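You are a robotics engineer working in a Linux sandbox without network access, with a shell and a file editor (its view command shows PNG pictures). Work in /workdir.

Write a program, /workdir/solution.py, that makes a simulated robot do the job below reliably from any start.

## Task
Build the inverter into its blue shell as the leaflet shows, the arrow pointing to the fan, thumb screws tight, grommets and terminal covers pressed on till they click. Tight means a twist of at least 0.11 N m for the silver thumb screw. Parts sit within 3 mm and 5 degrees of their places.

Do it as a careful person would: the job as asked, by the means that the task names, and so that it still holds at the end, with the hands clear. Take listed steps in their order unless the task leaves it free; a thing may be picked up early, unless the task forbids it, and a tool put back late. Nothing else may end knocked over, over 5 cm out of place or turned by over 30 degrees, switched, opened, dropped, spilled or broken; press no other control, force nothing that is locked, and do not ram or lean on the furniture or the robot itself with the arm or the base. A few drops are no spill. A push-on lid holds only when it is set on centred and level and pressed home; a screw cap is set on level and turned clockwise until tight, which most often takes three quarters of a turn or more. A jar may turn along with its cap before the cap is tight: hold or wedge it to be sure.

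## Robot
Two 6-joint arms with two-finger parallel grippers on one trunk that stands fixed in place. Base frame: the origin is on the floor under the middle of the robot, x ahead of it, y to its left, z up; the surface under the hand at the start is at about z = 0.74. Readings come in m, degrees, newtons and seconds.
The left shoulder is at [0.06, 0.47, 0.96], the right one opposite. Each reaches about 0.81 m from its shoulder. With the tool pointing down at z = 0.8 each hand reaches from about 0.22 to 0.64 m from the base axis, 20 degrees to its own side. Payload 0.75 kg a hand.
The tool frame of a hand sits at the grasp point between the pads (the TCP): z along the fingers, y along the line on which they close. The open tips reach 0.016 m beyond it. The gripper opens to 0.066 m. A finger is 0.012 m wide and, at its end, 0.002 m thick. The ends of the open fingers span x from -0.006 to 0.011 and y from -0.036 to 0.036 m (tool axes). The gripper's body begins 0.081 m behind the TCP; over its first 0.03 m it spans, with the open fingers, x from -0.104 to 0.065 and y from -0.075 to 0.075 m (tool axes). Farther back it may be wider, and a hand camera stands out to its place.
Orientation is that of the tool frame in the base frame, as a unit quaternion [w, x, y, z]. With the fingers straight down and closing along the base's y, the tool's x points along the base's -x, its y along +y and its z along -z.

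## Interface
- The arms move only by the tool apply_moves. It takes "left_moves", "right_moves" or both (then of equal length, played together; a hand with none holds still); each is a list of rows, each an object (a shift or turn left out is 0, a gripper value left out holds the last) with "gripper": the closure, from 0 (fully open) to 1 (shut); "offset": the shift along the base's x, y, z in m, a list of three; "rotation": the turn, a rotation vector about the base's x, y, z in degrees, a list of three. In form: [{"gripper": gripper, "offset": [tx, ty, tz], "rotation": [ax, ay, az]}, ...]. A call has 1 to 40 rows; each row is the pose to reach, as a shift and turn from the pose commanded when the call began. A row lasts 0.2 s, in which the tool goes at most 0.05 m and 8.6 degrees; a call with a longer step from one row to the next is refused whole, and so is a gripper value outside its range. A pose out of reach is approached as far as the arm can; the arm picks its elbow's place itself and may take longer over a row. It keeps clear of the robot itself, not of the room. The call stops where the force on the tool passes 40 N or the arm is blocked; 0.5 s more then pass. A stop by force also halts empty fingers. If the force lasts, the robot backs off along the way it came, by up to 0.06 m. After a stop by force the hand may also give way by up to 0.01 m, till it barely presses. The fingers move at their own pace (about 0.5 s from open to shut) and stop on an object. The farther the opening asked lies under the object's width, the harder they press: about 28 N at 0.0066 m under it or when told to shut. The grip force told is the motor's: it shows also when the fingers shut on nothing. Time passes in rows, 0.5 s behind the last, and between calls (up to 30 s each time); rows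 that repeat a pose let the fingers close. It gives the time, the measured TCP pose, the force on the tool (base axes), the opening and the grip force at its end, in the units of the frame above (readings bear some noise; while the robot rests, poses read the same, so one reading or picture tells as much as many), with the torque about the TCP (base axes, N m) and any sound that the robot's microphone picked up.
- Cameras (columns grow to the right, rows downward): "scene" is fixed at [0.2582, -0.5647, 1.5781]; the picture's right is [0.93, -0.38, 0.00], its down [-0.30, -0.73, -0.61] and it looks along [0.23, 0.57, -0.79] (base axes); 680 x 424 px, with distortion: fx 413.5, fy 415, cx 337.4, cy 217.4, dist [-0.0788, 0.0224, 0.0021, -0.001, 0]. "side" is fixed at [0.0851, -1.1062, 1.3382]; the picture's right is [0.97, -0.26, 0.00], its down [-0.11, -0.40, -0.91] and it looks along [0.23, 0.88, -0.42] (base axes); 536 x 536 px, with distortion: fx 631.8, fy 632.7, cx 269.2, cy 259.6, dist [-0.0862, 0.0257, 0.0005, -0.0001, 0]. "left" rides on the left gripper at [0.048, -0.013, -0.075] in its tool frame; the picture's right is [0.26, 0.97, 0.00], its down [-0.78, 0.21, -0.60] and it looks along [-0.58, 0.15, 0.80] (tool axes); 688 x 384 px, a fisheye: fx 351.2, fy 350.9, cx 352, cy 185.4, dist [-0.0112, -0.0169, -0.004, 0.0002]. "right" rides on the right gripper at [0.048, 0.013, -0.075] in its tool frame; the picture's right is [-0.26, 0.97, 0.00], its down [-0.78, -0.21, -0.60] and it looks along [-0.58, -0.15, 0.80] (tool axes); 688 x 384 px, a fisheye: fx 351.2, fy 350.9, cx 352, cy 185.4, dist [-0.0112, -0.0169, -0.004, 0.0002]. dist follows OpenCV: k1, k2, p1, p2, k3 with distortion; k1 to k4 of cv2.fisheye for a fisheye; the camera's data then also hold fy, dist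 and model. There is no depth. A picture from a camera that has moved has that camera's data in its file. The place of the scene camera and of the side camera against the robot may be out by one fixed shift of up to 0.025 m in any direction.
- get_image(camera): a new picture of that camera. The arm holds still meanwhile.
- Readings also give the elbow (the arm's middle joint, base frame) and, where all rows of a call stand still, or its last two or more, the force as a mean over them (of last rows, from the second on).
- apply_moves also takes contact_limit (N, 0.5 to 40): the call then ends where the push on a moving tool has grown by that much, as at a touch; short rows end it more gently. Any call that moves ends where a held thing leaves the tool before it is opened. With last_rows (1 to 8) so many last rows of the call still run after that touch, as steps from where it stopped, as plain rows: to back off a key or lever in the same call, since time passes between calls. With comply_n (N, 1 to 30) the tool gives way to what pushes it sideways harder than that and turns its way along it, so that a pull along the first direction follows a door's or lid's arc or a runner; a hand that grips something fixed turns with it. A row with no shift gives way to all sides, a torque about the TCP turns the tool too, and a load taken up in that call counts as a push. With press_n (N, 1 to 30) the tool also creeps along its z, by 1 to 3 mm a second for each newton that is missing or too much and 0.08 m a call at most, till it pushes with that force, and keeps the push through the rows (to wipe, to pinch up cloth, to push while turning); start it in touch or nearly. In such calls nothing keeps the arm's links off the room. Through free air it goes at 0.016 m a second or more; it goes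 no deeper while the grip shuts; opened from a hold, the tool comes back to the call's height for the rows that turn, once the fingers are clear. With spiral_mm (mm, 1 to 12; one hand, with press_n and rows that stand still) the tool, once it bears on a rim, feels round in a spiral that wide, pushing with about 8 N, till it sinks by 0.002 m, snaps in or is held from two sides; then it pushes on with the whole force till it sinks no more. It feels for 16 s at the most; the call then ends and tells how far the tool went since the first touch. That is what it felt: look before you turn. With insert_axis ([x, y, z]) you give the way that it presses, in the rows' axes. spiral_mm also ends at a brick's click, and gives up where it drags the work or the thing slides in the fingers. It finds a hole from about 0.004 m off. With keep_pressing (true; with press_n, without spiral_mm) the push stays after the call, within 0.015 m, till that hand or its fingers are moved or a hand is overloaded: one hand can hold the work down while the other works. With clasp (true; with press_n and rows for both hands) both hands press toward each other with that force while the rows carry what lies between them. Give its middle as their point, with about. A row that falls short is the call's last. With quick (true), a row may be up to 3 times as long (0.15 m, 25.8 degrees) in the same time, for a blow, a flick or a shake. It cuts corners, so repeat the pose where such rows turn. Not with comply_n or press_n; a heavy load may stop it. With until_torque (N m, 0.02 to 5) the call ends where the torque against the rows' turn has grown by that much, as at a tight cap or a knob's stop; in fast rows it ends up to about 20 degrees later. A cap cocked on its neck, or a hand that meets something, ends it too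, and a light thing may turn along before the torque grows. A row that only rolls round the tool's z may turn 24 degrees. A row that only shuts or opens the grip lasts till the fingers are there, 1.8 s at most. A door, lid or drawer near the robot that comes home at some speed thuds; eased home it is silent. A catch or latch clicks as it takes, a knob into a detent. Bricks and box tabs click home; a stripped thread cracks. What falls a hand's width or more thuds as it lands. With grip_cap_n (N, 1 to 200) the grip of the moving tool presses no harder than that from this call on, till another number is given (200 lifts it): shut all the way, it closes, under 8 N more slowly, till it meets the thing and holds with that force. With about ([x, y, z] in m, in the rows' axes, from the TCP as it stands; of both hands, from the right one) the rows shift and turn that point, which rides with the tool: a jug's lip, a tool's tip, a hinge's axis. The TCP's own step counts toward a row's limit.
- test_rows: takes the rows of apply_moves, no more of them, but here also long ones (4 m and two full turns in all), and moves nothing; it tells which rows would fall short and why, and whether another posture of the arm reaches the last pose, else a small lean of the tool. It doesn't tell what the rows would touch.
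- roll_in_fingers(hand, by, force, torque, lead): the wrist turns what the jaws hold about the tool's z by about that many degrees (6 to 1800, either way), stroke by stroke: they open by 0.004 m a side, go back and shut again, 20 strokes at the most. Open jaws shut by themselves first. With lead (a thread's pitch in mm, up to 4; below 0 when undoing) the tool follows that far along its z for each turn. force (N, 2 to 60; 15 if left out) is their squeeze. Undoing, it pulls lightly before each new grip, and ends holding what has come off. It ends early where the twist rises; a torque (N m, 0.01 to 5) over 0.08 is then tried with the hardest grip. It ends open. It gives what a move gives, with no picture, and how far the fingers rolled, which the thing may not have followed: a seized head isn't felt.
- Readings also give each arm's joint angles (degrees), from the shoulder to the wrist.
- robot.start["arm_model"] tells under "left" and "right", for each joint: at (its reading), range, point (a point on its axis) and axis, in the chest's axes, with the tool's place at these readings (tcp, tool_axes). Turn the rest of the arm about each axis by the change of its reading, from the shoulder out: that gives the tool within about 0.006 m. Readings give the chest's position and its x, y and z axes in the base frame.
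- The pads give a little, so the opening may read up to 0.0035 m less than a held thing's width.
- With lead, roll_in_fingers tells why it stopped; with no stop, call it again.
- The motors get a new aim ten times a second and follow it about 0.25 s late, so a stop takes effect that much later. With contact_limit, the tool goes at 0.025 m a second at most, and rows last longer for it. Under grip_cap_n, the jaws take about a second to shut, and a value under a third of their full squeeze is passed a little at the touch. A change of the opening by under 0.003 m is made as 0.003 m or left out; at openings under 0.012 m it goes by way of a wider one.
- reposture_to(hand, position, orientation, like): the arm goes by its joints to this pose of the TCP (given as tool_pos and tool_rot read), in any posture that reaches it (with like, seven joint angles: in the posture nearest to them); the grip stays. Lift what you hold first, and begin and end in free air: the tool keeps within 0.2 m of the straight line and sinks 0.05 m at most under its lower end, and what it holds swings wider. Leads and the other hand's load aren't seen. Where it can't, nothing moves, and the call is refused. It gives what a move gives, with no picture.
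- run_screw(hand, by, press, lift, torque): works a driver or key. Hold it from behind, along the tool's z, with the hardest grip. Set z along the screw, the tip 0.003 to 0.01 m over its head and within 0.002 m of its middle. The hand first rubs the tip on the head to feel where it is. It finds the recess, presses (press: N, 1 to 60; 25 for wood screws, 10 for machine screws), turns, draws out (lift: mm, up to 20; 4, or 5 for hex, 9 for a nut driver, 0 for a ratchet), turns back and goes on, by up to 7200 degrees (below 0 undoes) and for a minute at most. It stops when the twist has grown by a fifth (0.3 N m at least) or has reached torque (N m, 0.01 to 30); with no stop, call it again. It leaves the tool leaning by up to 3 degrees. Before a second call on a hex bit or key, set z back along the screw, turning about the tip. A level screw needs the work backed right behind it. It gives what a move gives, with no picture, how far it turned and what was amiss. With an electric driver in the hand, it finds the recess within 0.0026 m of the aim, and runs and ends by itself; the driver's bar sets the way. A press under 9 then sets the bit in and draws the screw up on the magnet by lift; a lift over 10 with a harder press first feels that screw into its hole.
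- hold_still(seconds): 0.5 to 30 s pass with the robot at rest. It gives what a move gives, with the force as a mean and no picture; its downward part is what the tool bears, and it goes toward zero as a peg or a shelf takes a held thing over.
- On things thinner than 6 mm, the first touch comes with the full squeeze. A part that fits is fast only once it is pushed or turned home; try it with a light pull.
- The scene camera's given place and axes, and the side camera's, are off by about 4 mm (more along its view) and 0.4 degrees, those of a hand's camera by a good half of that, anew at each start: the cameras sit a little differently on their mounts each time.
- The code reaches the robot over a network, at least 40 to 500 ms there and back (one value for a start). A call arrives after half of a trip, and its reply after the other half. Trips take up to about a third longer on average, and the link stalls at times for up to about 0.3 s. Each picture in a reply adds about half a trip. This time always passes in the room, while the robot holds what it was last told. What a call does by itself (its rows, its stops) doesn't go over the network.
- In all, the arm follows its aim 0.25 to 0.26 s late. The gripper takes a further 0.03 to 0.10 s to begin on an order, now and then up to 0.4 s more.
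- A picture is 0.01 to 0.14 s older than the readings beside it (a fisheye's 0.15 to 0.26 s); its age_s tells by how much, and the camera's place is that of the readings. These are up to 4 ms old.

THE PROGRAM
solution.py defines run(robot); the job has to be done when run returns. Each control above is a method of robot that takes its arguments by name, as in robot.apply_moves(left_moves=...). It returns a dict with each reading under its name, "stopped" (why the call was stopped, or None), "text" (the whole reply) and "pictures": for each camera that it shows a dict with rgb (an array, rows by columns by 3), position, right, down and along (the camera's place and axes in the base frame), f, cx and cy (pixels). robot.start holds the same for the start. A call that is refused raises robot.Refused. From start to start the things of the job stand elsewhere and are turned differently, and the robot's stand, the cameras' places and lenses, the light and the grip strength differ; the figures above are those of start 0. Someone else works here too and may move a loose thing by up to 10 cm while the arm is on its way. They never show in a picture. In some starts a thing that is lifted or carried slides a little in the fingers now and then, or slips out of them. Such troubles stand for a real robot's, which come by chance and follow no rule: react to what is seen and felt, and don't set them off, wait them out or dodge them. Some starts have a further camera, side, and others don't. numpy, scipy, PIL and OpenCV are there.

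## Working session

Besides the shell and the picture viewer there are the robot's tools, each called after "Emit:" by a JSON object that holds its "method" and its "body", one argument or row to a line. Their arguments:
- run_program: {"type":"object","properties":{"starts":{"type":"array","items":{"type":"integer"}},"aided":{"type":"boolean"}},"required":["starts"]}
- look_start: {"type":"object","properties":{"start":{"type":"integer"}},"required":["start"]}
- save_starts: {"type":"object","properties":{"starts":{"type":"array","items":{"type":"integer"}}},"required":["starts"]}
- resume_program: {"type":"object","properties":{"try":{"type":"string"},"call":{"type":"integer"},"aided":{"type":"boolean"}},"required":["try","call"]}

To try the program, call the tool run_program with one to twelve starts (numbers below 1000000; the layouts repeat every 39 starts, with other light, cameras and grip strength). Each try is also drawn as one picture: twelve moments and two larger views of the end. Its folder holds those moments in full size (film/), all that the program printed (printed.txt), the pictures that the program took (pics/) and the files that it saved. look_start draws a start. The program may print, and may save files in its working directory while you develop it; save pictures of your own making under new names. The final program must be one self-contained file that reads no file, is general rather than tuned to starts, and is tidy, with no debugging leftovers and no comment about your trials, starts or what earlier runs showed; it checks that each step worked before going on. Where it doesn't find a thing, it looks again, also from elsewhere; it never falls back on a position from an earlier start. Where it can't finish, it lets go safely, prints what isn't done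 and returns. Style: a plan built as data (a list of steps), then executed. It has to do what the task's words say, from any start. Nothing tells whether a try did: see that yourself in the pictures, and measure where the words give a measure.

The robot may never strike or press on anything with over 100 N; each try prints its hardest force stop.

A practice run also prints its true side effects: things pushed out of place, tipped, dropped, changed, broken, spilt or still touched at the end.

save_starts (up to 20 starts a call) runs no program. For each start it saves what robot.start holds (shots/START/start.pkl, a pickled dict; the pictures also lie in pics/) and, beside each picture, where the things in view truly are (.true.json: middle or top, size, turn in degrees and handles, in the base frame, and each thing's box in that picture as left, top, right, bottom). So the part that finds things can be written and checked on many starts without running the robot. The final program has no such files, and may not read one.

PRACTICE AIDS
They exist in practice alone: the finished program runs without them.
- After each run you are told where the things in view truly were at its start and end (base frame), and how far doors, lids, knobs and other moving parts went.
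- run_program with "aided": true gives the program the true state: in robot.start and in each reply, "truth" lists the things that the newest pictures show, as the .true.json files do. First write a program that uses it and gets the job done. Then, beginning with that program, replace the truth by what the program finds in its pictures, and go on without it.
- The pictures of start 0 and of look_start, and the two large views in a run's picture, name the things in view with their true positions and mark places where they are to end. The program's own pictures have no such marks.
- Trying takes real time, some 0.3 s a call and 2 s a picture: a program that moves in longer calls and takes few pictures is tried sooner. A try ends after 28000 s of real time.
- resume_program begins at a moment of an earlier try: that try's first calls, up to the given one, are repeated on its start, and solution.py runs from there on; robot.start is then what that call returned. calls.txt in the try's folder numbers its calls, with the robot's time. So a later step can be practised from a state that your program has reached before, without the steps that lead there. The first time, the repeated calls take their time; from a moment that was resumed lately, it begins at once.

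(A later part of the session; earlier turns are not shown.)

```bash
cd /workdir && wc -l src/*.py && cat src/e_parts.py
```

```text
   129 src/a_geom.py
   127 src/b_model.py
   130 src/c_view.py
   141 src/d_fit.py
   274 src/e_parts.py
    58 src/f_arm.py
   170 src/g_world.py
   279 src/h_arm.py
   216 src/i_cell.py
   160 src/j_find.py
   162 src/k_survey.py
   257 src/l_ways.py
   178 src/m_stance.py
   455 src/n_skill.py
   302 src/o_fit.py
    61 src/p_plan.py
    85 src/q_run.py
  3184 total


# ---------------------------------------------------------------- the hand (tool frame, mm)

FINGER_TRAVEL = 66.0


def finger(side, gap, drawn=True):
    corners = [(9, 0, 16), (-0.9, 0, 16), (9, 1.8, 16), (-0.9, 1.8, 16),
               (20, 4.9, -40), (-19.7, 4.9, -40), (21.6, 21, -40), (-5, 21, -40)]
    return Solid([(x, side * (gap / 2 + y), z) for x, y, z in corners], "black", crease=179, drawn=drawn)


def knuckle(side, gap):
    y = side * (gap / 2 + np.array([6.0, 25.0]))
    root = [(x, side * (gap / 2 + b), z) for x, b, z in
            [(20, 4.9, -38), (-19.5, 4.7, -38), (21.6, 20.6, -38), (-5, 21, -38),
             (23, 6, -55), (-26, 6, -55), (23, 27, -55), (-8, 27, -55),
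             (24, 7, -81), (-26, 8, -81), (24, 33, -81), (-8, 33, -81)]]
    return [Solid(root, "black", drawn=False),
            lathe((23, 0, -54), [(y[0], 8.5), (y[1], 9.8)], "black", axis=1, sides=12, drawn=False)]


@cache
def fingers(gap):
    """The two fingers at an opening in mm."""
    return Shape([finger(1, gap), finger(-1, gap)] + knuckle(1, gap) + knuckle(-1, gap), 1.0)


HAND_BODY = Shape([box((-35, 35), (-80, 80), (-115, -76), "black"), box((25, 70), (-30, 30), (-105, -65), "black"),
                   box((-110, -30), (-30, 30), (-145, -88), "black"), box((-48, 48), (-45, 45), (-245, -115), "black")], 5.0)
HAND_BULK = np.array([(-0.11, 0, -0.116, 1), (0.05, 0, -0.085, 1), (0, 0.06, -0.095, 1), (0, -0.06, -0.095, 1), (0, 0, -0.22, 1)]).T
DECK = Shape([box((-100, 189), (-700, 700), (768, 830), "black")]
             + [lathe((60, y, 0), [(830, 110), (905, 110), (1000, 70)], "black", sides=8) for y in (470, -470)], 10.0)


# ---------------------------------------------------------------- the parts (own frames, mm)

CORNERS = list(itertools.product((1, -1), repeat=2))


def lower_shell():
    """Origin under the middle; the arrow lies on the flange at -y and points to -x."""
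    solids = [box((-118, 118), (-46, 46), (0, 2), "blue"), box((-48.1, 8.3), (-68.1, -51.8), (8.5, 8.6), "yellow")]
    for a in (1, -1):
        solids += [box((-118, 118), (a * 43, a * 46), (0, 29.6), "blue"), box((-95, 95), (a * 46, a * 72), (0, 8.5), "blue"),
                   box((-85, 85), (a * 36.2, a * 43), (0, 4.9), "blue"), box((a * 85, a * 87.7), (-43, 43), (0, 10.1), "blue")]
    for a, b in CORNERS:
        solids += [lathe((a * 101, b * 37.5, 0), [(2, 4.27), (58.8, 4.27)], "any", sides=12),
                   lathe((a * 101, b * 37.5, 0), [(58.8, 4.27), (59, 4.27)], "brass", sides=12),
                   lathe((a * 101, b * 37.5, 0), [(59, 2.0), (59.1, 2.0)], "any", sides=12),
                   lathe((a * 70, b * 61, 0), [(8.5, 4.0), (8.6, 4.0)], "any", sides=12),
                   box((a * 115.5, a * 118), (b * 39.9, b * 43), (0, 29.6), "blue"),
                   box((a * 107.7, a * 110.3), (b * 39.9, b * 43), (0, 29.6), "blue")]
    return Shape(solids, 2.0)


def upper_shell():
    solids = [box((-118, 118), (-46, 46), (28.9, 30.9), "blue")]
    solids += [box((-118, 118), (a * 43, a * 46), (0, 28.9), "blue") for a in (1, -1)]
    solids += [box((-73, 73), (y - 0.8, y + 0.8), (30.9, 42), "blue") for y in (-20, -12, -4, 4, 12, 20)]
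    solids += [lathe((a * 101, b * 37.5, 0), [(30.9, 2.6), (31, 2.6)], "any", sides=12) for a, b in CORNERS]
    return Shape(solids, 2.0)


def fan_end():
    """Origin in the middle of the plate's lower edge; +y is inward, the red terminal at +x."""
    solids = [box((-42.5, 42.5), (-1, 1), (0, 55), "black"), box((-19.4, 19.4), (1, 14.4), (5, 42.3), "black"),
              lathe((0, 0, 22), [(-2.2, 18), (-1, 18)], "any", axis=1, sides=12, drawn=False)]
    for x, paint in ((27.1, "red"), (-27.1, "black")):
        solids += [lathe((x, 0, 42), [(-1, 7.1), (-22.5, 6.8), (-24, 5.3)], paint, axis=1, sides=16, crease=60),
                   lathe((x, 0, 42), [(1, 4.3), (8.8, 4.3)], "brass", axis=1, sides=8, crease=60)]
    return Shape(solids, 1.5)


def outlet_end():
    """Origin in the middle of the plate's lower edge; +y is inward."""
    return Shape([box((-42.5, 42.5), (-1, 1), (0, 55), "black"), box((-33.1, 20.1), (-5.5, -1), (2.7, 49.1), "black"),
                  box((-30.8, -9.4), (1, 18.6), (5.3, 45.9), "black"), box((-3.7, 17.6), (1, 18.6), (5.3, 45.9), "black"),
                  box((22.6, 30), (-4.4, -1), (28.5, 45.4), "red"), box((22.1, 30.5), (1, 5.9), (28.5, 45.4), "black")], 1.5)


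def circuit_board():
    """Origin on the bench under the middle; the heat sink is at -x, +y."""
    solids = [box((-84, 84), (-41.1, 41.1), (1.5, 3.1), "green"), box((-54.9, 10.9), (18.85, 40.8), (27.3, 47.5), "white"),
              box((-54.9, 10.9), (18.85, 22), (3.1, 27.3), "white", drawn=False),
              box((-44.4, -0.7), (-10.3, 4), (47.1, 47.4), "yellow"), box((-44.1, -1), (-10.3, 4), (3.1, 47.1), "black", drawn=False),
              box((-44.4, -44.1), (-10.3, 4), (7, 47.4), "yellow"), box((-1, -0.7), (-10.3, 4), (7, 47.4), "yellow"),
              box((-35.4, -9.7), (-17.3, 12), (10, 39.4), "any", drawn=False), box((16, 74), (-41, -36), (3.1, 22), "any", drawn=False),
              lathe((74.5, -15.7, 21.9), [(-7.4, 14.2), (-3.4, 18.2), (3.4, 18.2), (7.4, 14.2)], "copper", axis=0, sides=14, crease=90),
              box((55.7, 78.9), (5, 13.8), (3.1, 23.4), "red")]
    for x, y, radius, top in ((4, -31.1, 7, 38.3), (-66.3, -17.5, 5.7, 29.5), (-66.3, -0.2, 5.7, 29.5)):
        solids += [lathe((x, y, 0), [(3.1, radius + 0.6), (top - 0.1, radius + 0.6)], "black", sides=12, drawn=False),
                   lathe((x, y, 0), [(top - 0.1, radius), (top, radius)], "white", sides=12)]
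    return Shape(solids, 2.0)


def liner():
    return Shape([box((-83.5, 83.5), (-34, 34), (0, 1), "pale")]
                 + [box((-83.5, 83.5), (a * 33.2, a * 34), (1, 4), "pale") for a in (1, -1)], 2.0)


def pad():
    return Shape([box((-30, 30), (-10, 10), (-1.5, 1.5), "pink")], 1.5)


def grommet():
    """Origin in the middle of the head, the peg along -z. So it is with the screw and the covers."""
    return Shape([lathe((0, 0, 0), [(-4.3, 7.5), (4.3, 7.5)], "black"), lathe((0, 0, 0), [(-12.7, 3.6), (-4.3, 3.6)], "black", sides=12),
                  lathe((0, 0, 0), [(4.3, 3.05), (4.5, 3.05)], "brass", sides=16)], 1.0)


def screw():
    return Shape([lathe((0, 0, 0), [(-4.5, 7.4), (4.5, 7.4)], "silver"), lathe((0, 0, 0), [(-7.5, 3.5), (-4.5, 3.5)], "silver", sides=12),
                  lathe((0, 0, 0), [(-17.5, 1.5), (-7.5, 1.5)], "silver", sides=12)], 0.7)


def cover(paint):
    return Shape([lathe((0, 0, 0), [(-9.5, 9.4), (9.5, 9.4)], paint)], 1.0)


# ---------------------------------------------------------------- what else is on the bench

def strip():
    """The wooden strip along x, with four small holes and four large ones."""
    return Shape([box((-136, 136), (-13, 13), (0, 14), "wood")]
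                 + [lathe((x, 0, 0), [(14, r), (14.1, r)], "any", sides=12) for x, r in STRIP_HOLES], 3.0)


STRIP_HOLES = [(x, 4.5 if x > 0 else 2.5) for x in range(-119, 120, 34)]


def rack():
    """The rack in which the two ends stand, along x, at y = 37.5 and -37.5."""
    return Shape([box((-48, 48), (-67, 67), (0, 3), "wood")]
                 + [box((a * 40.5, a * 46), (b * 32.5, b * 42.5), (3, 16), "wood") for a, b in CORNERS], 3.0)


def stand():
    """The stand of the liner (at y = -35) and the pad (at y = 50)."""
    return Shape([box((-50, 50), (-70, 70), (0, 3), "wood"), box((-44, 44), (-55, -15), (3, 15), "wood", drawn=False)]
                 + [box((a * 12, a * 20), (44, 56), (3, 16), "wood") for a in (1, -1)], 3.0)


def leaflet():
    """The room that the leaflet takes up. Origin in the middle of its foot; it leans back towards +x."""
    return Shape([Solid([(x, y, z) for x, z in ((-10, 0), (140, 270), (200, 0)) for y in (-232, 232)], "any")], 8.0)


# ---------------------------------------------------------------- how things may rest and be held

Rest = namedtuple("Rest", "T lying turns rise lean")  # turns: yaws worth trying; rise, lean: doubt in mm, degrees
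Grasp = namedtuple("Grasp", "T width opening cost weight", defaults=[0])  # T: the tool's pose on the part; width (0: unknown), opening in mm
PINCH = np.array([4, 0, 16]) * MM  # the middle of the fingertips' ends, in the tool frame
TILTS = (0, 15, -15, 30, -30)


@dataclass(eq=False)
class Kind:
    """A sort of thing. It is put down in its first rest; a match counts from the score `sure`, a fit from the cover `least`.

    It looks the same from `sides` sides about its z, and with `faces` = 2 also upside down.
    `marks` (some places, their half width, their paint) tell one end from the other where the outline does not.
    `face` is all that can be trusted of a shiny thing seen end on, whose sides mirror what is round it.
    `fallen` are further rests, into which it gets only once it has been handled.
    """
    name: str
    shape: Shape
    rests: list
    sure: float
    grasps: list = ()
    count: int = 1
    sides: int = 1
    faces: int = 1
    marks: tuple = None
    pokes: list = ()
    least: float = 0.4
    face: Face = None
    fallen: tuple = ()

    @property
    def small(self):
        return self.shape.radius < 0.02

    @property
    def rise(self):
        """How far it is lifted straight up before it may go another way."""
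        return 0.014 if self.small else 0.028

    @cached_property
    def rough_grasps(self):
        """Grasps across a round thing that lies on its side, in any direction. They are only good for putting it elsewhere."""
        grasps = []
        for angle, aside in itertools.product(range(0, 360, 15), (0, 3, -3)):
            closing, across = turn(Z, angle)[:3, :2].T
            centre = 0 if abs(closing[1]) < 0.75 else -self.shape.middle[2] / MM
            grasps += pinches(centre * Y + aside * across, (closing,), 0, 5, (0, 25, -25, 42, -42, 55, -55),
                              self.shape.radius * 1.7 / MM + abs(centre) + 2, abs(aside) / 6, True)
        return [g._replace(T=turn(X, -90) @ g.T) for g in grasps]

    def alike(self, T, lying=False):
        """The poses in which it looks as it does in T. A round thing that lies is held by its level diameter only."""
        return np.vstack([spins(T @ turn(X, 180 * k), 2 if lying and self.small else self.sides) for k in range(self.faces)])


def resting(tip, height, turns, rise=0.3, lean=0.15):
    return Rest(shift(z=height * MM) @ turn(X, tip), 30 < tip < 150, turns, rise, lean)


def pinches(point, closings, width, depth, tilts=TILTS, spare=12, cost=0.0, shallow=False):
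    """Grasps of a spot `width` mm across, at tilts about the closing line, the fingertips `depth` mm past the spot.

    With `shallow`, no corner of a tilted fingertip goes deeper than that.
    """
    grasps = []
    for y, tilt in itertools.product(closings, tilts):
        past = (depth - 5 * abs(np.sin(np.radians(tilt)))) / np.cos(np.radians(tilt)) if shallow else depth
        T = pose(np.array(point) * MM, np.c_[np.cross(y, -Z), y, -Z]) @ turn(Y, tilt) @ pose(past * MM * Z - PINCH)
        grasps.append(Grasp(T, width, min(width + spare, FINGER_TRAVEL), cost))
    return grasps


def lifting(weight, grasps):
    """Grasps that have to bear a weight (kg) which counts."""
    return [g._replace(weight=weight) for g in grasps]


def pokes(top, tilts):
    """Poses in which the shut fingertips bear on the middle of a round part's end, `top` mm up its z."""
    ways = [turn(X, 180) @ turn(axis, tilt) for tilt in tilts for axis in (X, Y) if (axis is Y or 0 < tilt <= 60)]
    return [Grasp(shift(z=top * MM) @ R @ pose(np.sign(R[2, :3].round(3)) * (5, 1.8, 0) * MM - PINCH), 0, 0, 0) for R in ways]


def plate_pinches(y, width, height):
    return [g for tilt in range(-40, 41, 10) for g in pinches((0, y, height), (Y, -Y), width, 0, (tilt,), 14, (tilt / 40) ** 4)]


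def wall_pinches(x, y, cost):
    return pinches((x, y, 29.6), (Y, -Y), 3, 17, cost=cost)


TWIRL = Grasp(turn(X, 180) @ shift(-0.0013, 0, -0.0108), 14.8, 28, 0)  # a thumb screw from above, on the axis of the wrist
LOWER = Kind("lower shell", lower_shell(), [resting(0, 0, 44)], 0.35,
             lifting(0.27, wall_pinches(0, 44.5, 0) + wall_pinches(0, -44.5, 0) + wall_pinches(-27, -44.5, 0.3) + wall_pinches(36, 44.5, 0.5)),
             marks=([(-20, -60, 8.6)], 14, "yellow"))
UPPER = Kind("upper shell", upper_shell(), [resting(0, 0, 44)], 0.35,
             lifting(0.1, [g for tilt in TILTS for g in pinches((0, 0, 42), (Y,), 41.6, 8, (tilt,), 14, (min(tilt, 0) / 25) ** 2)]), sides=2)
BOARD = Kind("circuit board", circuit_board(), [resting(0, 0, 36)], 0.1,
             lifting(0.2, pinches((-22.5, -3.2, 47.4), (X, -X), 43.7, 17)), least=0.25)
LINER = Kind("liner", liner(), [resting(0, 0, 36, 6, 0.5), resting(0, 16, 36, 6, 0.5)], 0.4,
             [g for x in (0, -30, 30) for tilt in (0, 15, -15)
              for g in pinches((x, 33.6, 4), (Y, -Y), 0.8, 3.5, (tilt,), 11, abs(x) / 60 + abs(tilt) / 10, True)], sides=2)
PAD = Kind("thermal pad", pad(),
           [resting(0, 1.5, 24, 3, 6), resting(0, 17.5, 24, 2, 3), resting(45, 11, 24, 3, 12), resting(80, 13, 24, 3, 12)], 0.25,
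           pinches((0, 0, 1.5), (Y,), 20, 3.4, shallow=True)
           + pinches((0, 0, 0), (X,), 60, 1.2, TILTS + (45, -45), cost=1.0, shallow=True)
           + pinches((0, 0, 0), (X,), 60, 2, (60, -60, 75, -75, 90, -90), cost=2.0), sides=2, faces=2)
FAN = Kind("fan end", fan_end(), [resting(0, 3, 24, 1, 2)], 0.35, plate_pinches(6.1, 16.6, 30), least=0.3)
OUTLET = Kind("outlet end", outlet_end(), [resting(0, 3, 24, 1, 2)], 0.3, plate_pinches(6.55, 24.1, 32), least=0.3,
              fallen=(resting(-16.8, 0.3, 24, 0.5, 2),))
GROMMET = Kind("grommet", grommet(), [resting(0, 12.7, 1, 2.5, 1), resting(80, 7.5, 16, 1.5, 15)], 0.3,
               pinches((0, 0, 0), (X,), 15, 3, TILTS + (45, -45, 60, -60, 80, -80, 110, -110, 135, -135), 10), count=4, sides=24,
               pokes=pokes(4.3, (0, 20, -20, 35, -35)), fallen=(resting(180, 4.3, 1),))
SCREW = Kind("thumb screw", screw(), [resting(90, 7.4, 24, 0.3, 1), resting(0, 21, 1, 0.7, 4), resting(90, 21.4, 24, 0.5, 5)], 0.42,
             pinches((0, 0, 0), (X,), 13.6, 3, (20, 35, -35, 45, -45, 55, -55, 70, -70, 90, -90, 110, -110, 125, -125, 140, -140), 11.2)
             + pinches((0, 0, 0), (X,), 13.6, 3, (0,), 11.2, cost=0.8),
             count=4, sides=24, least=0.3, face=Face(7.15, 4.5))
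RED_COVER, BLACK_COVER = (Kind(paint + " cover", cover(paint), [resting(0, 9.5, 1), resting(90, 9.4, 12)], 0.4,
                               pinches((0, 0, 1), (X,), 18.8, 3, (0, 20, -20, 35, -35, 45, -45, 50, -50, 55, -55, 80, -80)), sides=24,
                               pokes=pokes(9.5, (20, -20, 40, -40, 60, -60)), face=Face(9.3, 9.5))
                          for paint in ("red", "black"))
STRIP = Kind("strip", strip(), [resting(0, 0, 72)], 0.3, marks=([(x, 0, 14) for x, _ in STRIP_HOLES[:4]], 5, "wood"))
RACK = Kind("rack", rack(), [resting(0, 0, 36)], 0.1)
STAND = Kind("stand", stand(), [resting(0, 0, 36)], 0.1)
```

```bash
cd /workdir && cat src/i_cell.py src/k_survey.py
```

```text
# ---------------------------------------------------------------- the robot at its bench

EASY = np.array([30, 10, 80, 0, 80, 0])
PARKED = np.array([8, -14, 121, 0, 73, 0])
JOINT_SPARE = np.array([5, 2.5, 10, 15, 5, 12])
SLIP = carried(pose(PINCH), doubt([2.5, 0.3, 2.5], [1, 8, 1]))  # how a held part may slide, in the tool frame
DECOY = Shape([box((-20, 20), (-20, 20), (0, 15), "any")])
GAZES = np.array([turn(Z, b) @ turn(Y, 180 - s) @ turn(Z, r) for s in (8, 20, 32, 44) for b in range(0, 360, 20) for r in range(0, 360, 20)])


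def hand(gap):
    return [(fingers(round(gap)), np.eye(4)), (HAND_BODY, np.eye(4))]


def room(pieces, T, scenery, far=0.01):
    """How far the pieces (shapes and their poses in a frame at T) keep from the scenery, up to `far`."""
    for (shape, own), (other, there) in itertools.product(pieces, scenery):
        if far > -0.01:
            far = min(far, separation(shape, T @ own, other, there, max(far, 0.0)))
    return far


def headroom(pieces, T):
    """How far the pieces keep above the bench."""
    return min(apply(T @ own, shape.corners)[:, 2].min() for shape, own in pieces) - TABLE


def effort(arm, T, weight=0):
    """How much harder than at ease it is for an arm to work at each of many tool poses; infinite where it cannot.

    Far out, the shoulder is too weak to lift a `weight`. Poses like those at which work has lately been `spoilt` count as harder.
    """
    q = arm.joints_for_all(T)
    _, shoulder, elbow, twisted, pitch, roll = np.moveaxis(q, -1, 0)
    moment = (1.2 + weight) * np.linalg.norm(T[..., :2, 3] - arm.chain.shoulder[:2], axis=-1)
    moment += 3.65 * UPPER_ARM * np.sin(np.radians(shoulder + CROOK)) + 2 * FOREARM * np.sin(np.radians(shoulder + elbow))
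    inside = ((q > JOINT_RANGE[0] + JOINT_SPARE) & (q < JOINT_RANGE[1] - JOINT_SPARE)).all(axis=-1)
    over = np.maximum(0, [(shoulder - 56) / 8, (shoulder - 63) / 1.2, (58 - elbow) / 15, np.minimum((48 - elbow) / 4, 3.5),
                          (elbow - 145) / 15, (35 - pitch) / 18, (pitch - 105) / 12, (abs(twisted) - 45) / 45, (abs(roll) - 130) / 25,
                          np.sign(weight) * np.minimum((moment - 2.37) / 0.022, 5)])
    on_deck = ((T[..., 0, :] @ HAND_BULK < 0.22) & (T[..., 2, :] @ HAND_BULK < 0.885)).any(axis=-1)
    failed = sum(1.5 * np.exp(-(((T - S)[..., :2, 1:] / (0.2, 0.2, 0.02)) ** 2).sum(axis=(-1, -2))) for S in arm.spoilt)
    return np.where(inside & (T[..., 2, 2] < -0.35) & ~on_deck, (over ** 2).sum(axis=0) + failed, np.inf)


def spaced(arm, stops):
    """Joints in steps of one row along straight runs between the stops, easing off at both ends."""
    stops = np.array(stops)
    fine = np.vstack([np.linspace(a, b, 8, endpoint=False) for a, b in zip(stops, stops[1:])] + [stops[-1]])
    poses = [arm.chain.forward(q) for q in fine]
    rows = np.cumsum([0] + [max(np.divide(gap_between(a, b), (0.035, 7.0))) + 1e-6 for a, b in zip(poses, poses[1:])])
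    marks = np.linspace(0, rows[-1], int(rows[-1]) + 2)[1:]
    marks = np.r_[marks[0] / 3, marks[:-1], marks[-1] - marks[0] * np.array([0.45, 0.15, 0])]
    return list(np.array([np.interp(marks, rows, column) for column in fine.T]).T)


class Cell:
    """The arms, the things, and the ways of the hands between them."""

    def __init__(self, robot):
        self.robot, self.belief, self.things = robot, Belief(), []
        self.bench = Frame(self.belief, None, np.eye(4), doubt(0, 0))
        self.arms = [Arm(robot, side, self.belief) for side in ("left", "right")]
        self.arms[0].partner, self.arms[1].partner = self.arms[::-1]
        self.bounds, self.decoys, self.attempt = [], [], None

    def add(self, kind):
        self.things.append(Thing(self.belief, kind))
        return self.things[-1]

    def all(self, kind):
        return [t for t in self.things if t.kind is kind]

    def one(self, kind):
        return self.all(kind)[0]

    @property
    def unsure(self):
        """Whether something tall stands in an unknown place."""
        return any(thing.lost and thing.shape.high[2] > 0.04 for thing in self.things)

    def riders(self, thing):
        """A thing and all that is built into it."""
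        return [thing] + [r for t in self.things if t.parent is thing for r in self.riders(t)]

    def scenery(self, without=()):
        """The shapes and poses of all that a hand may run into. What has been built in is taken to be just in its seat."""
        things = [(t.shape, t.pose if t.seat is None else self.one(LOWER).pose @ t.seat) for t in self.things if t not in without]
        return [(shape, T) for shape, T in things if T[2, 3] > 0] + self.bounds[1:] + [(DECK, np.eye(4))]

    def miss(self, thing):
        """Note that a thing could not be had. A small one is looked for anew if it may have rolled; in the end it is taken for a decoy."""
        thing.misses += 1
        if thing.kind.small and thing.rest and (thing.rest.lying or thing.misses % 3 == 0):
            self.decoys += [(DECOY, flat(*thing.middle[:2], 0))] * (thing.misses % 3 == 0)
            thing.lose()

    # ---- looking

    def observe(self, arm, *doubted, only=None):
        """Take a picture and measure the things near the hand in it. The load and the `doubted` may have shifted."""
        view = arm.take(arm.picture())
        self.measure_in(view, only or self.things, doubted)
        return view

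    def measure_in(self, view, things, doubted=()):
        eye, load = view.frame.pose[:3, 3], view.arm.load
        view.fits, view.missed = {}, {}
        for thing in sorted(things, key=lambda t: (t is not load, t not in doubted, -t.shape.radius)):
            ray, size = thing.middle - eye, thing.shape.radius
            if thing.watched and norm(ray) < 0.3 + size and angle_between(ray, view.T[:3, 2]) < 60 + np.degrees(size / norm(ray)):
                jolt = carried(inv(thing.T), SLIP) if thing is load else thing.play() if thing in doubted or thing.kind is LOWER else None
                least = thing.kind.least + (0.15 if jolt is None and thing.kind.small else 0)
                screens = self.screening(thing, eye)
                aspects = [(thing.shape, screens, least)]
                if thing.kind.face and angle_between(-ray, thing.pose[:3, 2]) < 50:
                    whole = thing is not load and (thing.kind is not SCREW or thing.rest is not None and thing.rest.lying)
                    aspects = [(thing.kind.face, screens + [(view.fingers, view.arm.tool.pose)], 0.5)] + aspects * whole
                for aspect in aspects:
                    fit, believed = measure(view, thing, *aspect, jolt=jolt)
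                    if believed:
                        break
                (view.fits if believed else view.missed)[thing] = fit

    def screening(self, thing, eye):
        """The things that may stand between the eye and this one."""
        ray, screens = thing.middle - eye, []
        for other in self.things:
            to = other.middle - eye
            aside = norm(to - ray * np.clip(to @ ray / (ray @ ray), 0, 1))
            if other is not thing and other.watched and aside < other.shape.radius + thing.shape.radius:
                screens.append((other.shape, other.pose))
        return screens

    def look_at(self, target, distance, *doubted, unlike=None, arms=None):
        """Observe a point from the easiest free place; with `unlike`, from another side than in that picture."""
        options = []
        for arm in arms or self.arms:
            eyes = pose(target) @ GAZES @ shift(z=-distance)
            T = eyes @ turn(X, -10) @ inv(arm.camera.T)
            q = arm.joints_for_all(T)
            cost = effort(arm, T) + (np.arccos(-GAZES[:, 2, 2]) / 0.44) ** 2 + (((q - arm.q) / (200, 200, 200, 90, 200, 200)) ** 2).sum(axis=1)
            cost += arm.busy * 1e3 + (self.bounds == []) * 1e3 * np.maximum(0, T[:, 0, 3] - 0.57)
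            if unlike is not None:
                cost += 4 * np.maximum(0, 1 - np.linalg.norm(eyes[:, :3, 3] - unlike.T[:3, 3], axis=1) / (0.7 * distance))
            options += [(cost[k], arm, T[k]) for k in np.argsort(cost)[:150] if cost[k] < 100]
        safe = 0.07 if self.unsure else 0.035
        for _, arm, T in sorted(options, key=lambda option: option[0]):
            if headroom(hand(FINGER_TRAVEL), T) > safe and room(hand(FINGER_TRAVEL), T, self.scenery(), 0.02) > 0.015:
                self.travel(arm, T, None if arm.load else FINGER_TRAVEL)
                return self.observe(arm, *doubted)
        if distance < 0.23:
            return self.look_at(target, distance + 0.04, *doubted, unlike=unlike, arms=arms)
        raise Blind("there is no place to look from")

    # ---- moving

    def route(self, arm, goal, lowest):
        """Joints by which the hand and its load get to a goal through free air, crossing no lower than `lowest`."""
        other = arm.partner
        scenery = self.scenery(self.riders(arm.load) if arm.load else ()) + [(shape, other.tool.pose) for shape, _ in hand(other.gap)]
        pieces = hand(arm.gap) + ([(arm.load.shape, arm.load.T)] if arm.load else [])

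        def room_at(q):
            T = arm.pose_at(q)
            return room(pieces, T, scenery, min(0.02, headroom(pieces, T)))

        def raised(q, height):
            T = arm.pose_at(q)
            inward = unit((arm.chain.shoulder - T[:3, 3]) * (1, 1, 0))
            tries = (arm.joints_for(pose(height * (Z + k * inward)) @ T) for k in ((0.8, 0.4, 0) if q[2] < 55 else (0, 0.4, 0.8, -0.6)))
            return next((r for r in tries if r is not None and room_at(r) > min(0.012, room_at(q))), q)

        start, best = arm.q, (-1.0, None)
        ends = room_at(start), room_at(goal)
        tops = [arm.pose_at(q)[2, 3] for q in (start, goal)]
        for level, via in [(z, []) for z in (0, 0.83, 0.86, 0.89, 0.93, 0.98) if z >= lowest] + [(z, [EASY]) for z in (0.9, 1.0)]:
            stops = [raised(q, level - z) if level > z + 0.01 else q for q, z in zip((start, goal), tops)]
            between = [np.r_[(start + goal)[0] / 2, q[1:3] - 15, q[3:5], (start + goal)[5] / 2] for q in via]
            path = spaced(arm, [start, stops[0]] + between + [stops[1], goal])
            worst = 1.0
            for k, q in enumerate(path[:-1]):
                need = min(0.015, ends[0] + 0.002 * k, ends[1] + 0.002 * (len(path) - 2 - k)) - MM
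                worst = min(worst, room_at(q) - need)
                if worst < best[0]:
                    break
            if worst >= 0:
                return path
            best = max(best, (worst, path), key=lambda pair: pair[0])
        if best[0] < -0.008:
            raise Trouble("the %s hand has no free way" % arm.side)
        return best[1]

    def travel(self, arm, T, gap=None):
        """Take a hand to a pose, round all that is known to be in the way."""
        goal = arm.reach(T)
        if not arm.partner.busy:
            self.park(arm.partner)
        self.go(arm, goal, gap)

    def go(self, arm, goal, gap=None):
        """Far out, the joints' friction may pass for a blow. So a stopped hand tries once more, higher up and closer in."""
        load = arm.load
        for last, lowest in enumerate((0.86 * self.unsure, 0.89)):
            arm.regain_aim()
            try:
                return arm.steer(self.route(arm, goal, lowest), gap)
            except Stopped:
                if last or arm.load is not load:
                    raise

    def park(self, arm):
        if np.abs(arm.q - PARKED)[:5].max() > 5:
            self.go(arm, np.r_[PARKED[:5], arm.q[5] / 2])


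# ---------------------------------------------------------------- looking over the bench

TOUR = [(0.28, 0.46), (0.28, 0.26), (0.28, 0.06), (0.47, 0.06), (0.47, 0.26), (0.47, 0.46), (0.65, 0.4), (0.65, 0.22), (0.63, 0.04)]
HOLDERS = {RACK: FAN, STAND: LINER}
WHOLE_BENCH = (0.48, 0.0), (0.31, 0.58)
FARTHEST = 0.78  # from a shoulder, at which anything could be taken


def calibrate(cell):
    """Find how each camera sits on its hand, and park the arms."""
    for arm in cell.arms:
        seen = arm.sight_fingers(cell.robot.start["pictures"][arm.side])
        arm.swing_to(PARKED)
        if not (seen or arm.sight_fingers(arm.picture())):
            raise Trouble("the %s camera does not show its fingers" % arm.side)


def tour(cell):
    """Pictures of the whole bench, from each hand over its own half."""
    views = []
    for arm, (x, y) in itertools.product(cell.arms, TOUR):
        with suppress(Blind):
            views.append(cell.look_at((x, -y * arm.chain.sense, TABLE), 0.25, arms=[arm]))
    return views


def revisit(cell, views, things):
    """Measure things in earlier pictures, which also tells better where those were taken from."""
    present = [arm.reply for arm in cell.arms]
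    for view in views:
        view.arm.read(view.reply)
        cell.measure_in(view, things)
    for arm, reply in zip(cell.arms, present):
        arm.read(reply)
    for view in views:
        view.T = view.arm.chain.forward(view.q + view.arm.joints.offset) @ view.arm.camera.T


def supports(cell, kind):
    """The large things on which a kind of thing would show if it had fallen there."""
    paint = kind.shape.paints[0]
    return [t for t in cell.things if not (t.lost or t.kind.small or paint in t.shape.paints)
            and (paint != "silver" or t.shape.paints[0] in ("blue", "wood")) or not t.watched]


def known(cell, kind, atop=False):
    """What is not to be mistaken for a kind of thing: all that has been found, but for what it may lie on, and what is round the bench."""
    holder = STRIP if kind.small else {LINER: STAND, PAD: STAND, FAN: RACK, OUTLET: RACK}.get(kind)
    beyond = [(shape, shift(x=-0.014) @ T) for shape, T in cell.bounds[:1] if kind not in (LOWER, UPPER)]
    return cell.scenery(supports(cell, kind) if atop else cell.all(holder))[:-1] + beyond + cell.decoys


def oriented(views, thing, T):
    """A pose or its reverse, whichever the pictures show the thing's marks for; if they do not, as it was facing before."""
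    def marks(T):
        places, half, paint = thing.kind.marks
        return sum(Chart(p, half * MM, MM).share(views, paint).mean() for p in apply(T, np.array(places) * MM)) + 0.02 * T[:3, 0] @ thing.facing

    return max(spins(T, 2), key=marks) if thing.kind.marks else T


def likeliest(views, shape, rests, spot, hidden, level):
    """The match for a thing whose paint does not tell how it lies. Of each rest's match and its reverse, the edges tell the true one."""
    def cover(one):
        spread = carried(pose(R=one.T[:3, :3].T), doubt([2.5, 2.5, one.rest.rise], [one.rest.lean, one.rest.lean, 6]))
        return sum(fit_shape(view, shape, one.T, spread, (20, 14, 10, 6, 4, 2, 2)).cover for view in views) + one.score / 2

    found = list(filter(None, (match(views, shape, [rest], spot, hidden, level) for rest in rests)))
    reverses = [one._replace(T=pose(one.T[:3, 3], turn(Z, 180)[:3, :3] @ one.T[:3, :3])) for one in found if one.rest.lying]
    return max(found + reverses, key=cover, default=None)


def inspect(cell, thing, kind, spot, level):
    """Look closely whether a lost thing lies at a spot, and how; from another side too if one picture leaves doubt."""
    views, rests, strip = [], [*kind.rests, *kind.fallen * bool(thing.haunts)], cell.one(STRIP)
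    vague = thing.kind is PAD or len(rests) > len(kind.rests)
    if thing.kind is SCREW and strip.shape.depth(apply(inv(strip.pose), [np.r_[spot[:2], TABLE + 0.007]]))[0] < 0:
        rests, level = SCREW.rests[1:], 0
    with suppress(Blind):
        while len(views) < 2:
            views.append(cell.look_at(spot, 0.14 + 0.8 * kind.shape.radius, unlike=views[0] if views else None))
            found = (likeliest if vague else match)(views, kind.shape, rests, spot, known(cell, thing.kind, level > 0), level)
            if found is None or found.score < kind.sure or vague and len(views) == 1:
                continue
            thing.lie(oriented(views, thing, found.T), found.rest, 2, 10)
            if level or thing.haunts and not kind.small and thing.kind is not LOWER:
                thing.loosen(thing.leeway([0, 0, 4], [5, 5, 0]))
            cell.measure_in(views[-1], cell.riders(thing), [thing])
            doubtful = len(views) == 1 and found.score < 0.65
            if max([fit.cover for fit in views[-1].fits.values()], default=0) > kind.least + (0.3 if doubtful else 0.1):
                return
            thing.lose()
            thing.haunts.pop()


def find(cell, views, kind, centre, half):
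    """Look for the lost things of a kind in an area of some pictures, then on top of other things. Tells whether all have been found."""
    lost = [t for t in cell.all(kind) if t.lost]
    whole = replace(kind, shape=joined(cell.riders(lost[0])), rests=kind.rests[:1] if kind is SCREW else kind.rests)
    for atop in (False, True):
        below = [(t.shape, t.pose) for t in supports(cell, kind) if atop]
        for found in search(views, whole, centre, half, known(cell, kind, atop), len(lost), below) if lost else ():
            if lost and found.score > kind.sure / 2 and min(norm((found.T[:3, 3] - arm.chain.shoulder)[:2]) for arm in cell.arms) < FARTHEST:
                inspect(cell, lost[0], whole, apply(found.T, kind.shape.middle), found.level)
                lost = [t for t in lost if t.lost]
    return not lost


def seek(cell, thing):
    """Find a lost thing again: near where it last was, or else anywhere on the bench. Tells whether it was found."""
    views = []
    for spot in [np.r_[haunt[:2], TABLE] for haunt in thing.haunts[:-3:-1]]:
        for k in range(2):
            with suppress(Blind):
                views.append(cell.look_at(spot, 0.26, unlike=views[-1] if k and views else None))
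                if find(cell, views, thing.kind, spot, 0.13):
                    return True
    views += tour(cell)
    if cell.decoys and find(cell, views, thing.kind, *WHOLE_BENCH):
        return True
    cell.decoys.clear()
    return find(cell, views, thing.kind, *WHOLE_BENCH)


def make_out(cell, views, thing):
    """Find a large thing in some pictures; a holder, under what it holds. The red terminal tells the fan end from the other one."""
    def worth(found):
        red = Chart(apply(found.T, (0.0271, -0.013, 0.047)), 0.005, MM).share(views, "red").mean() if thing.kind is FAN else 0
        return -found.gain * max(found.score, 0) * (0.2 + red)

    held = [t.middle for t in cell.all(HOLDERS.get(thing.kind))]
    for found in sorted(search(views, thing.kind, *((held[0], 0.08) if held else WHOLE_BENCH), known(cell, thing.kind)), key=worth)[:1]:
        if found.score > thing.kind.sure:
            T = min(spins(found.T, 2), key=lambda T: apply(inv(T), held[0])[1]) if held else oriented(views, thing, found.T)
            thing.lie(T, found.rest, 10, 5)


def survey(cell):
    """Find all things: the large ones, by which the cameras are placed, then the small ones."""
    views = tour(cell)
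    for kinds in ((LOWER, UPPER, LINER), (BOARD, FAN, OUTLET, RACK, STAND, STRIP)):
        cell.bounds = find_bounds(views)
        things = [cell.add(kind) for kind in kinds]
        for thing in filter(lambda thing: thing.lost, things * 2):
            make_out(cell, views, thing)
        revisit(cell, views, things)
        for thing in things:
            if not (thing.lost or thing.kind in HOLDERS or any(thing in view.fits for view in views)):
                thing.lose()
    for thing in filter(lambda thing: thing.lost, cell.things):
        with suppress(Trouble):
            if thing.kind in HOLDERS:
                make_out(cell, views, thing)
            elif not find(cell, views, thing.kind, *WHOLE_BENCH):
                seek(cell, thing)
    for kind in (PAD, RED_COVER, BLACK_COVER, GROMMET, SCREW):
        for _ in range(kind.count):
            cell.add(kind)
        with suppress(Trouble):
            find(cell, views, kind, *WHOLE_BENCH)
```

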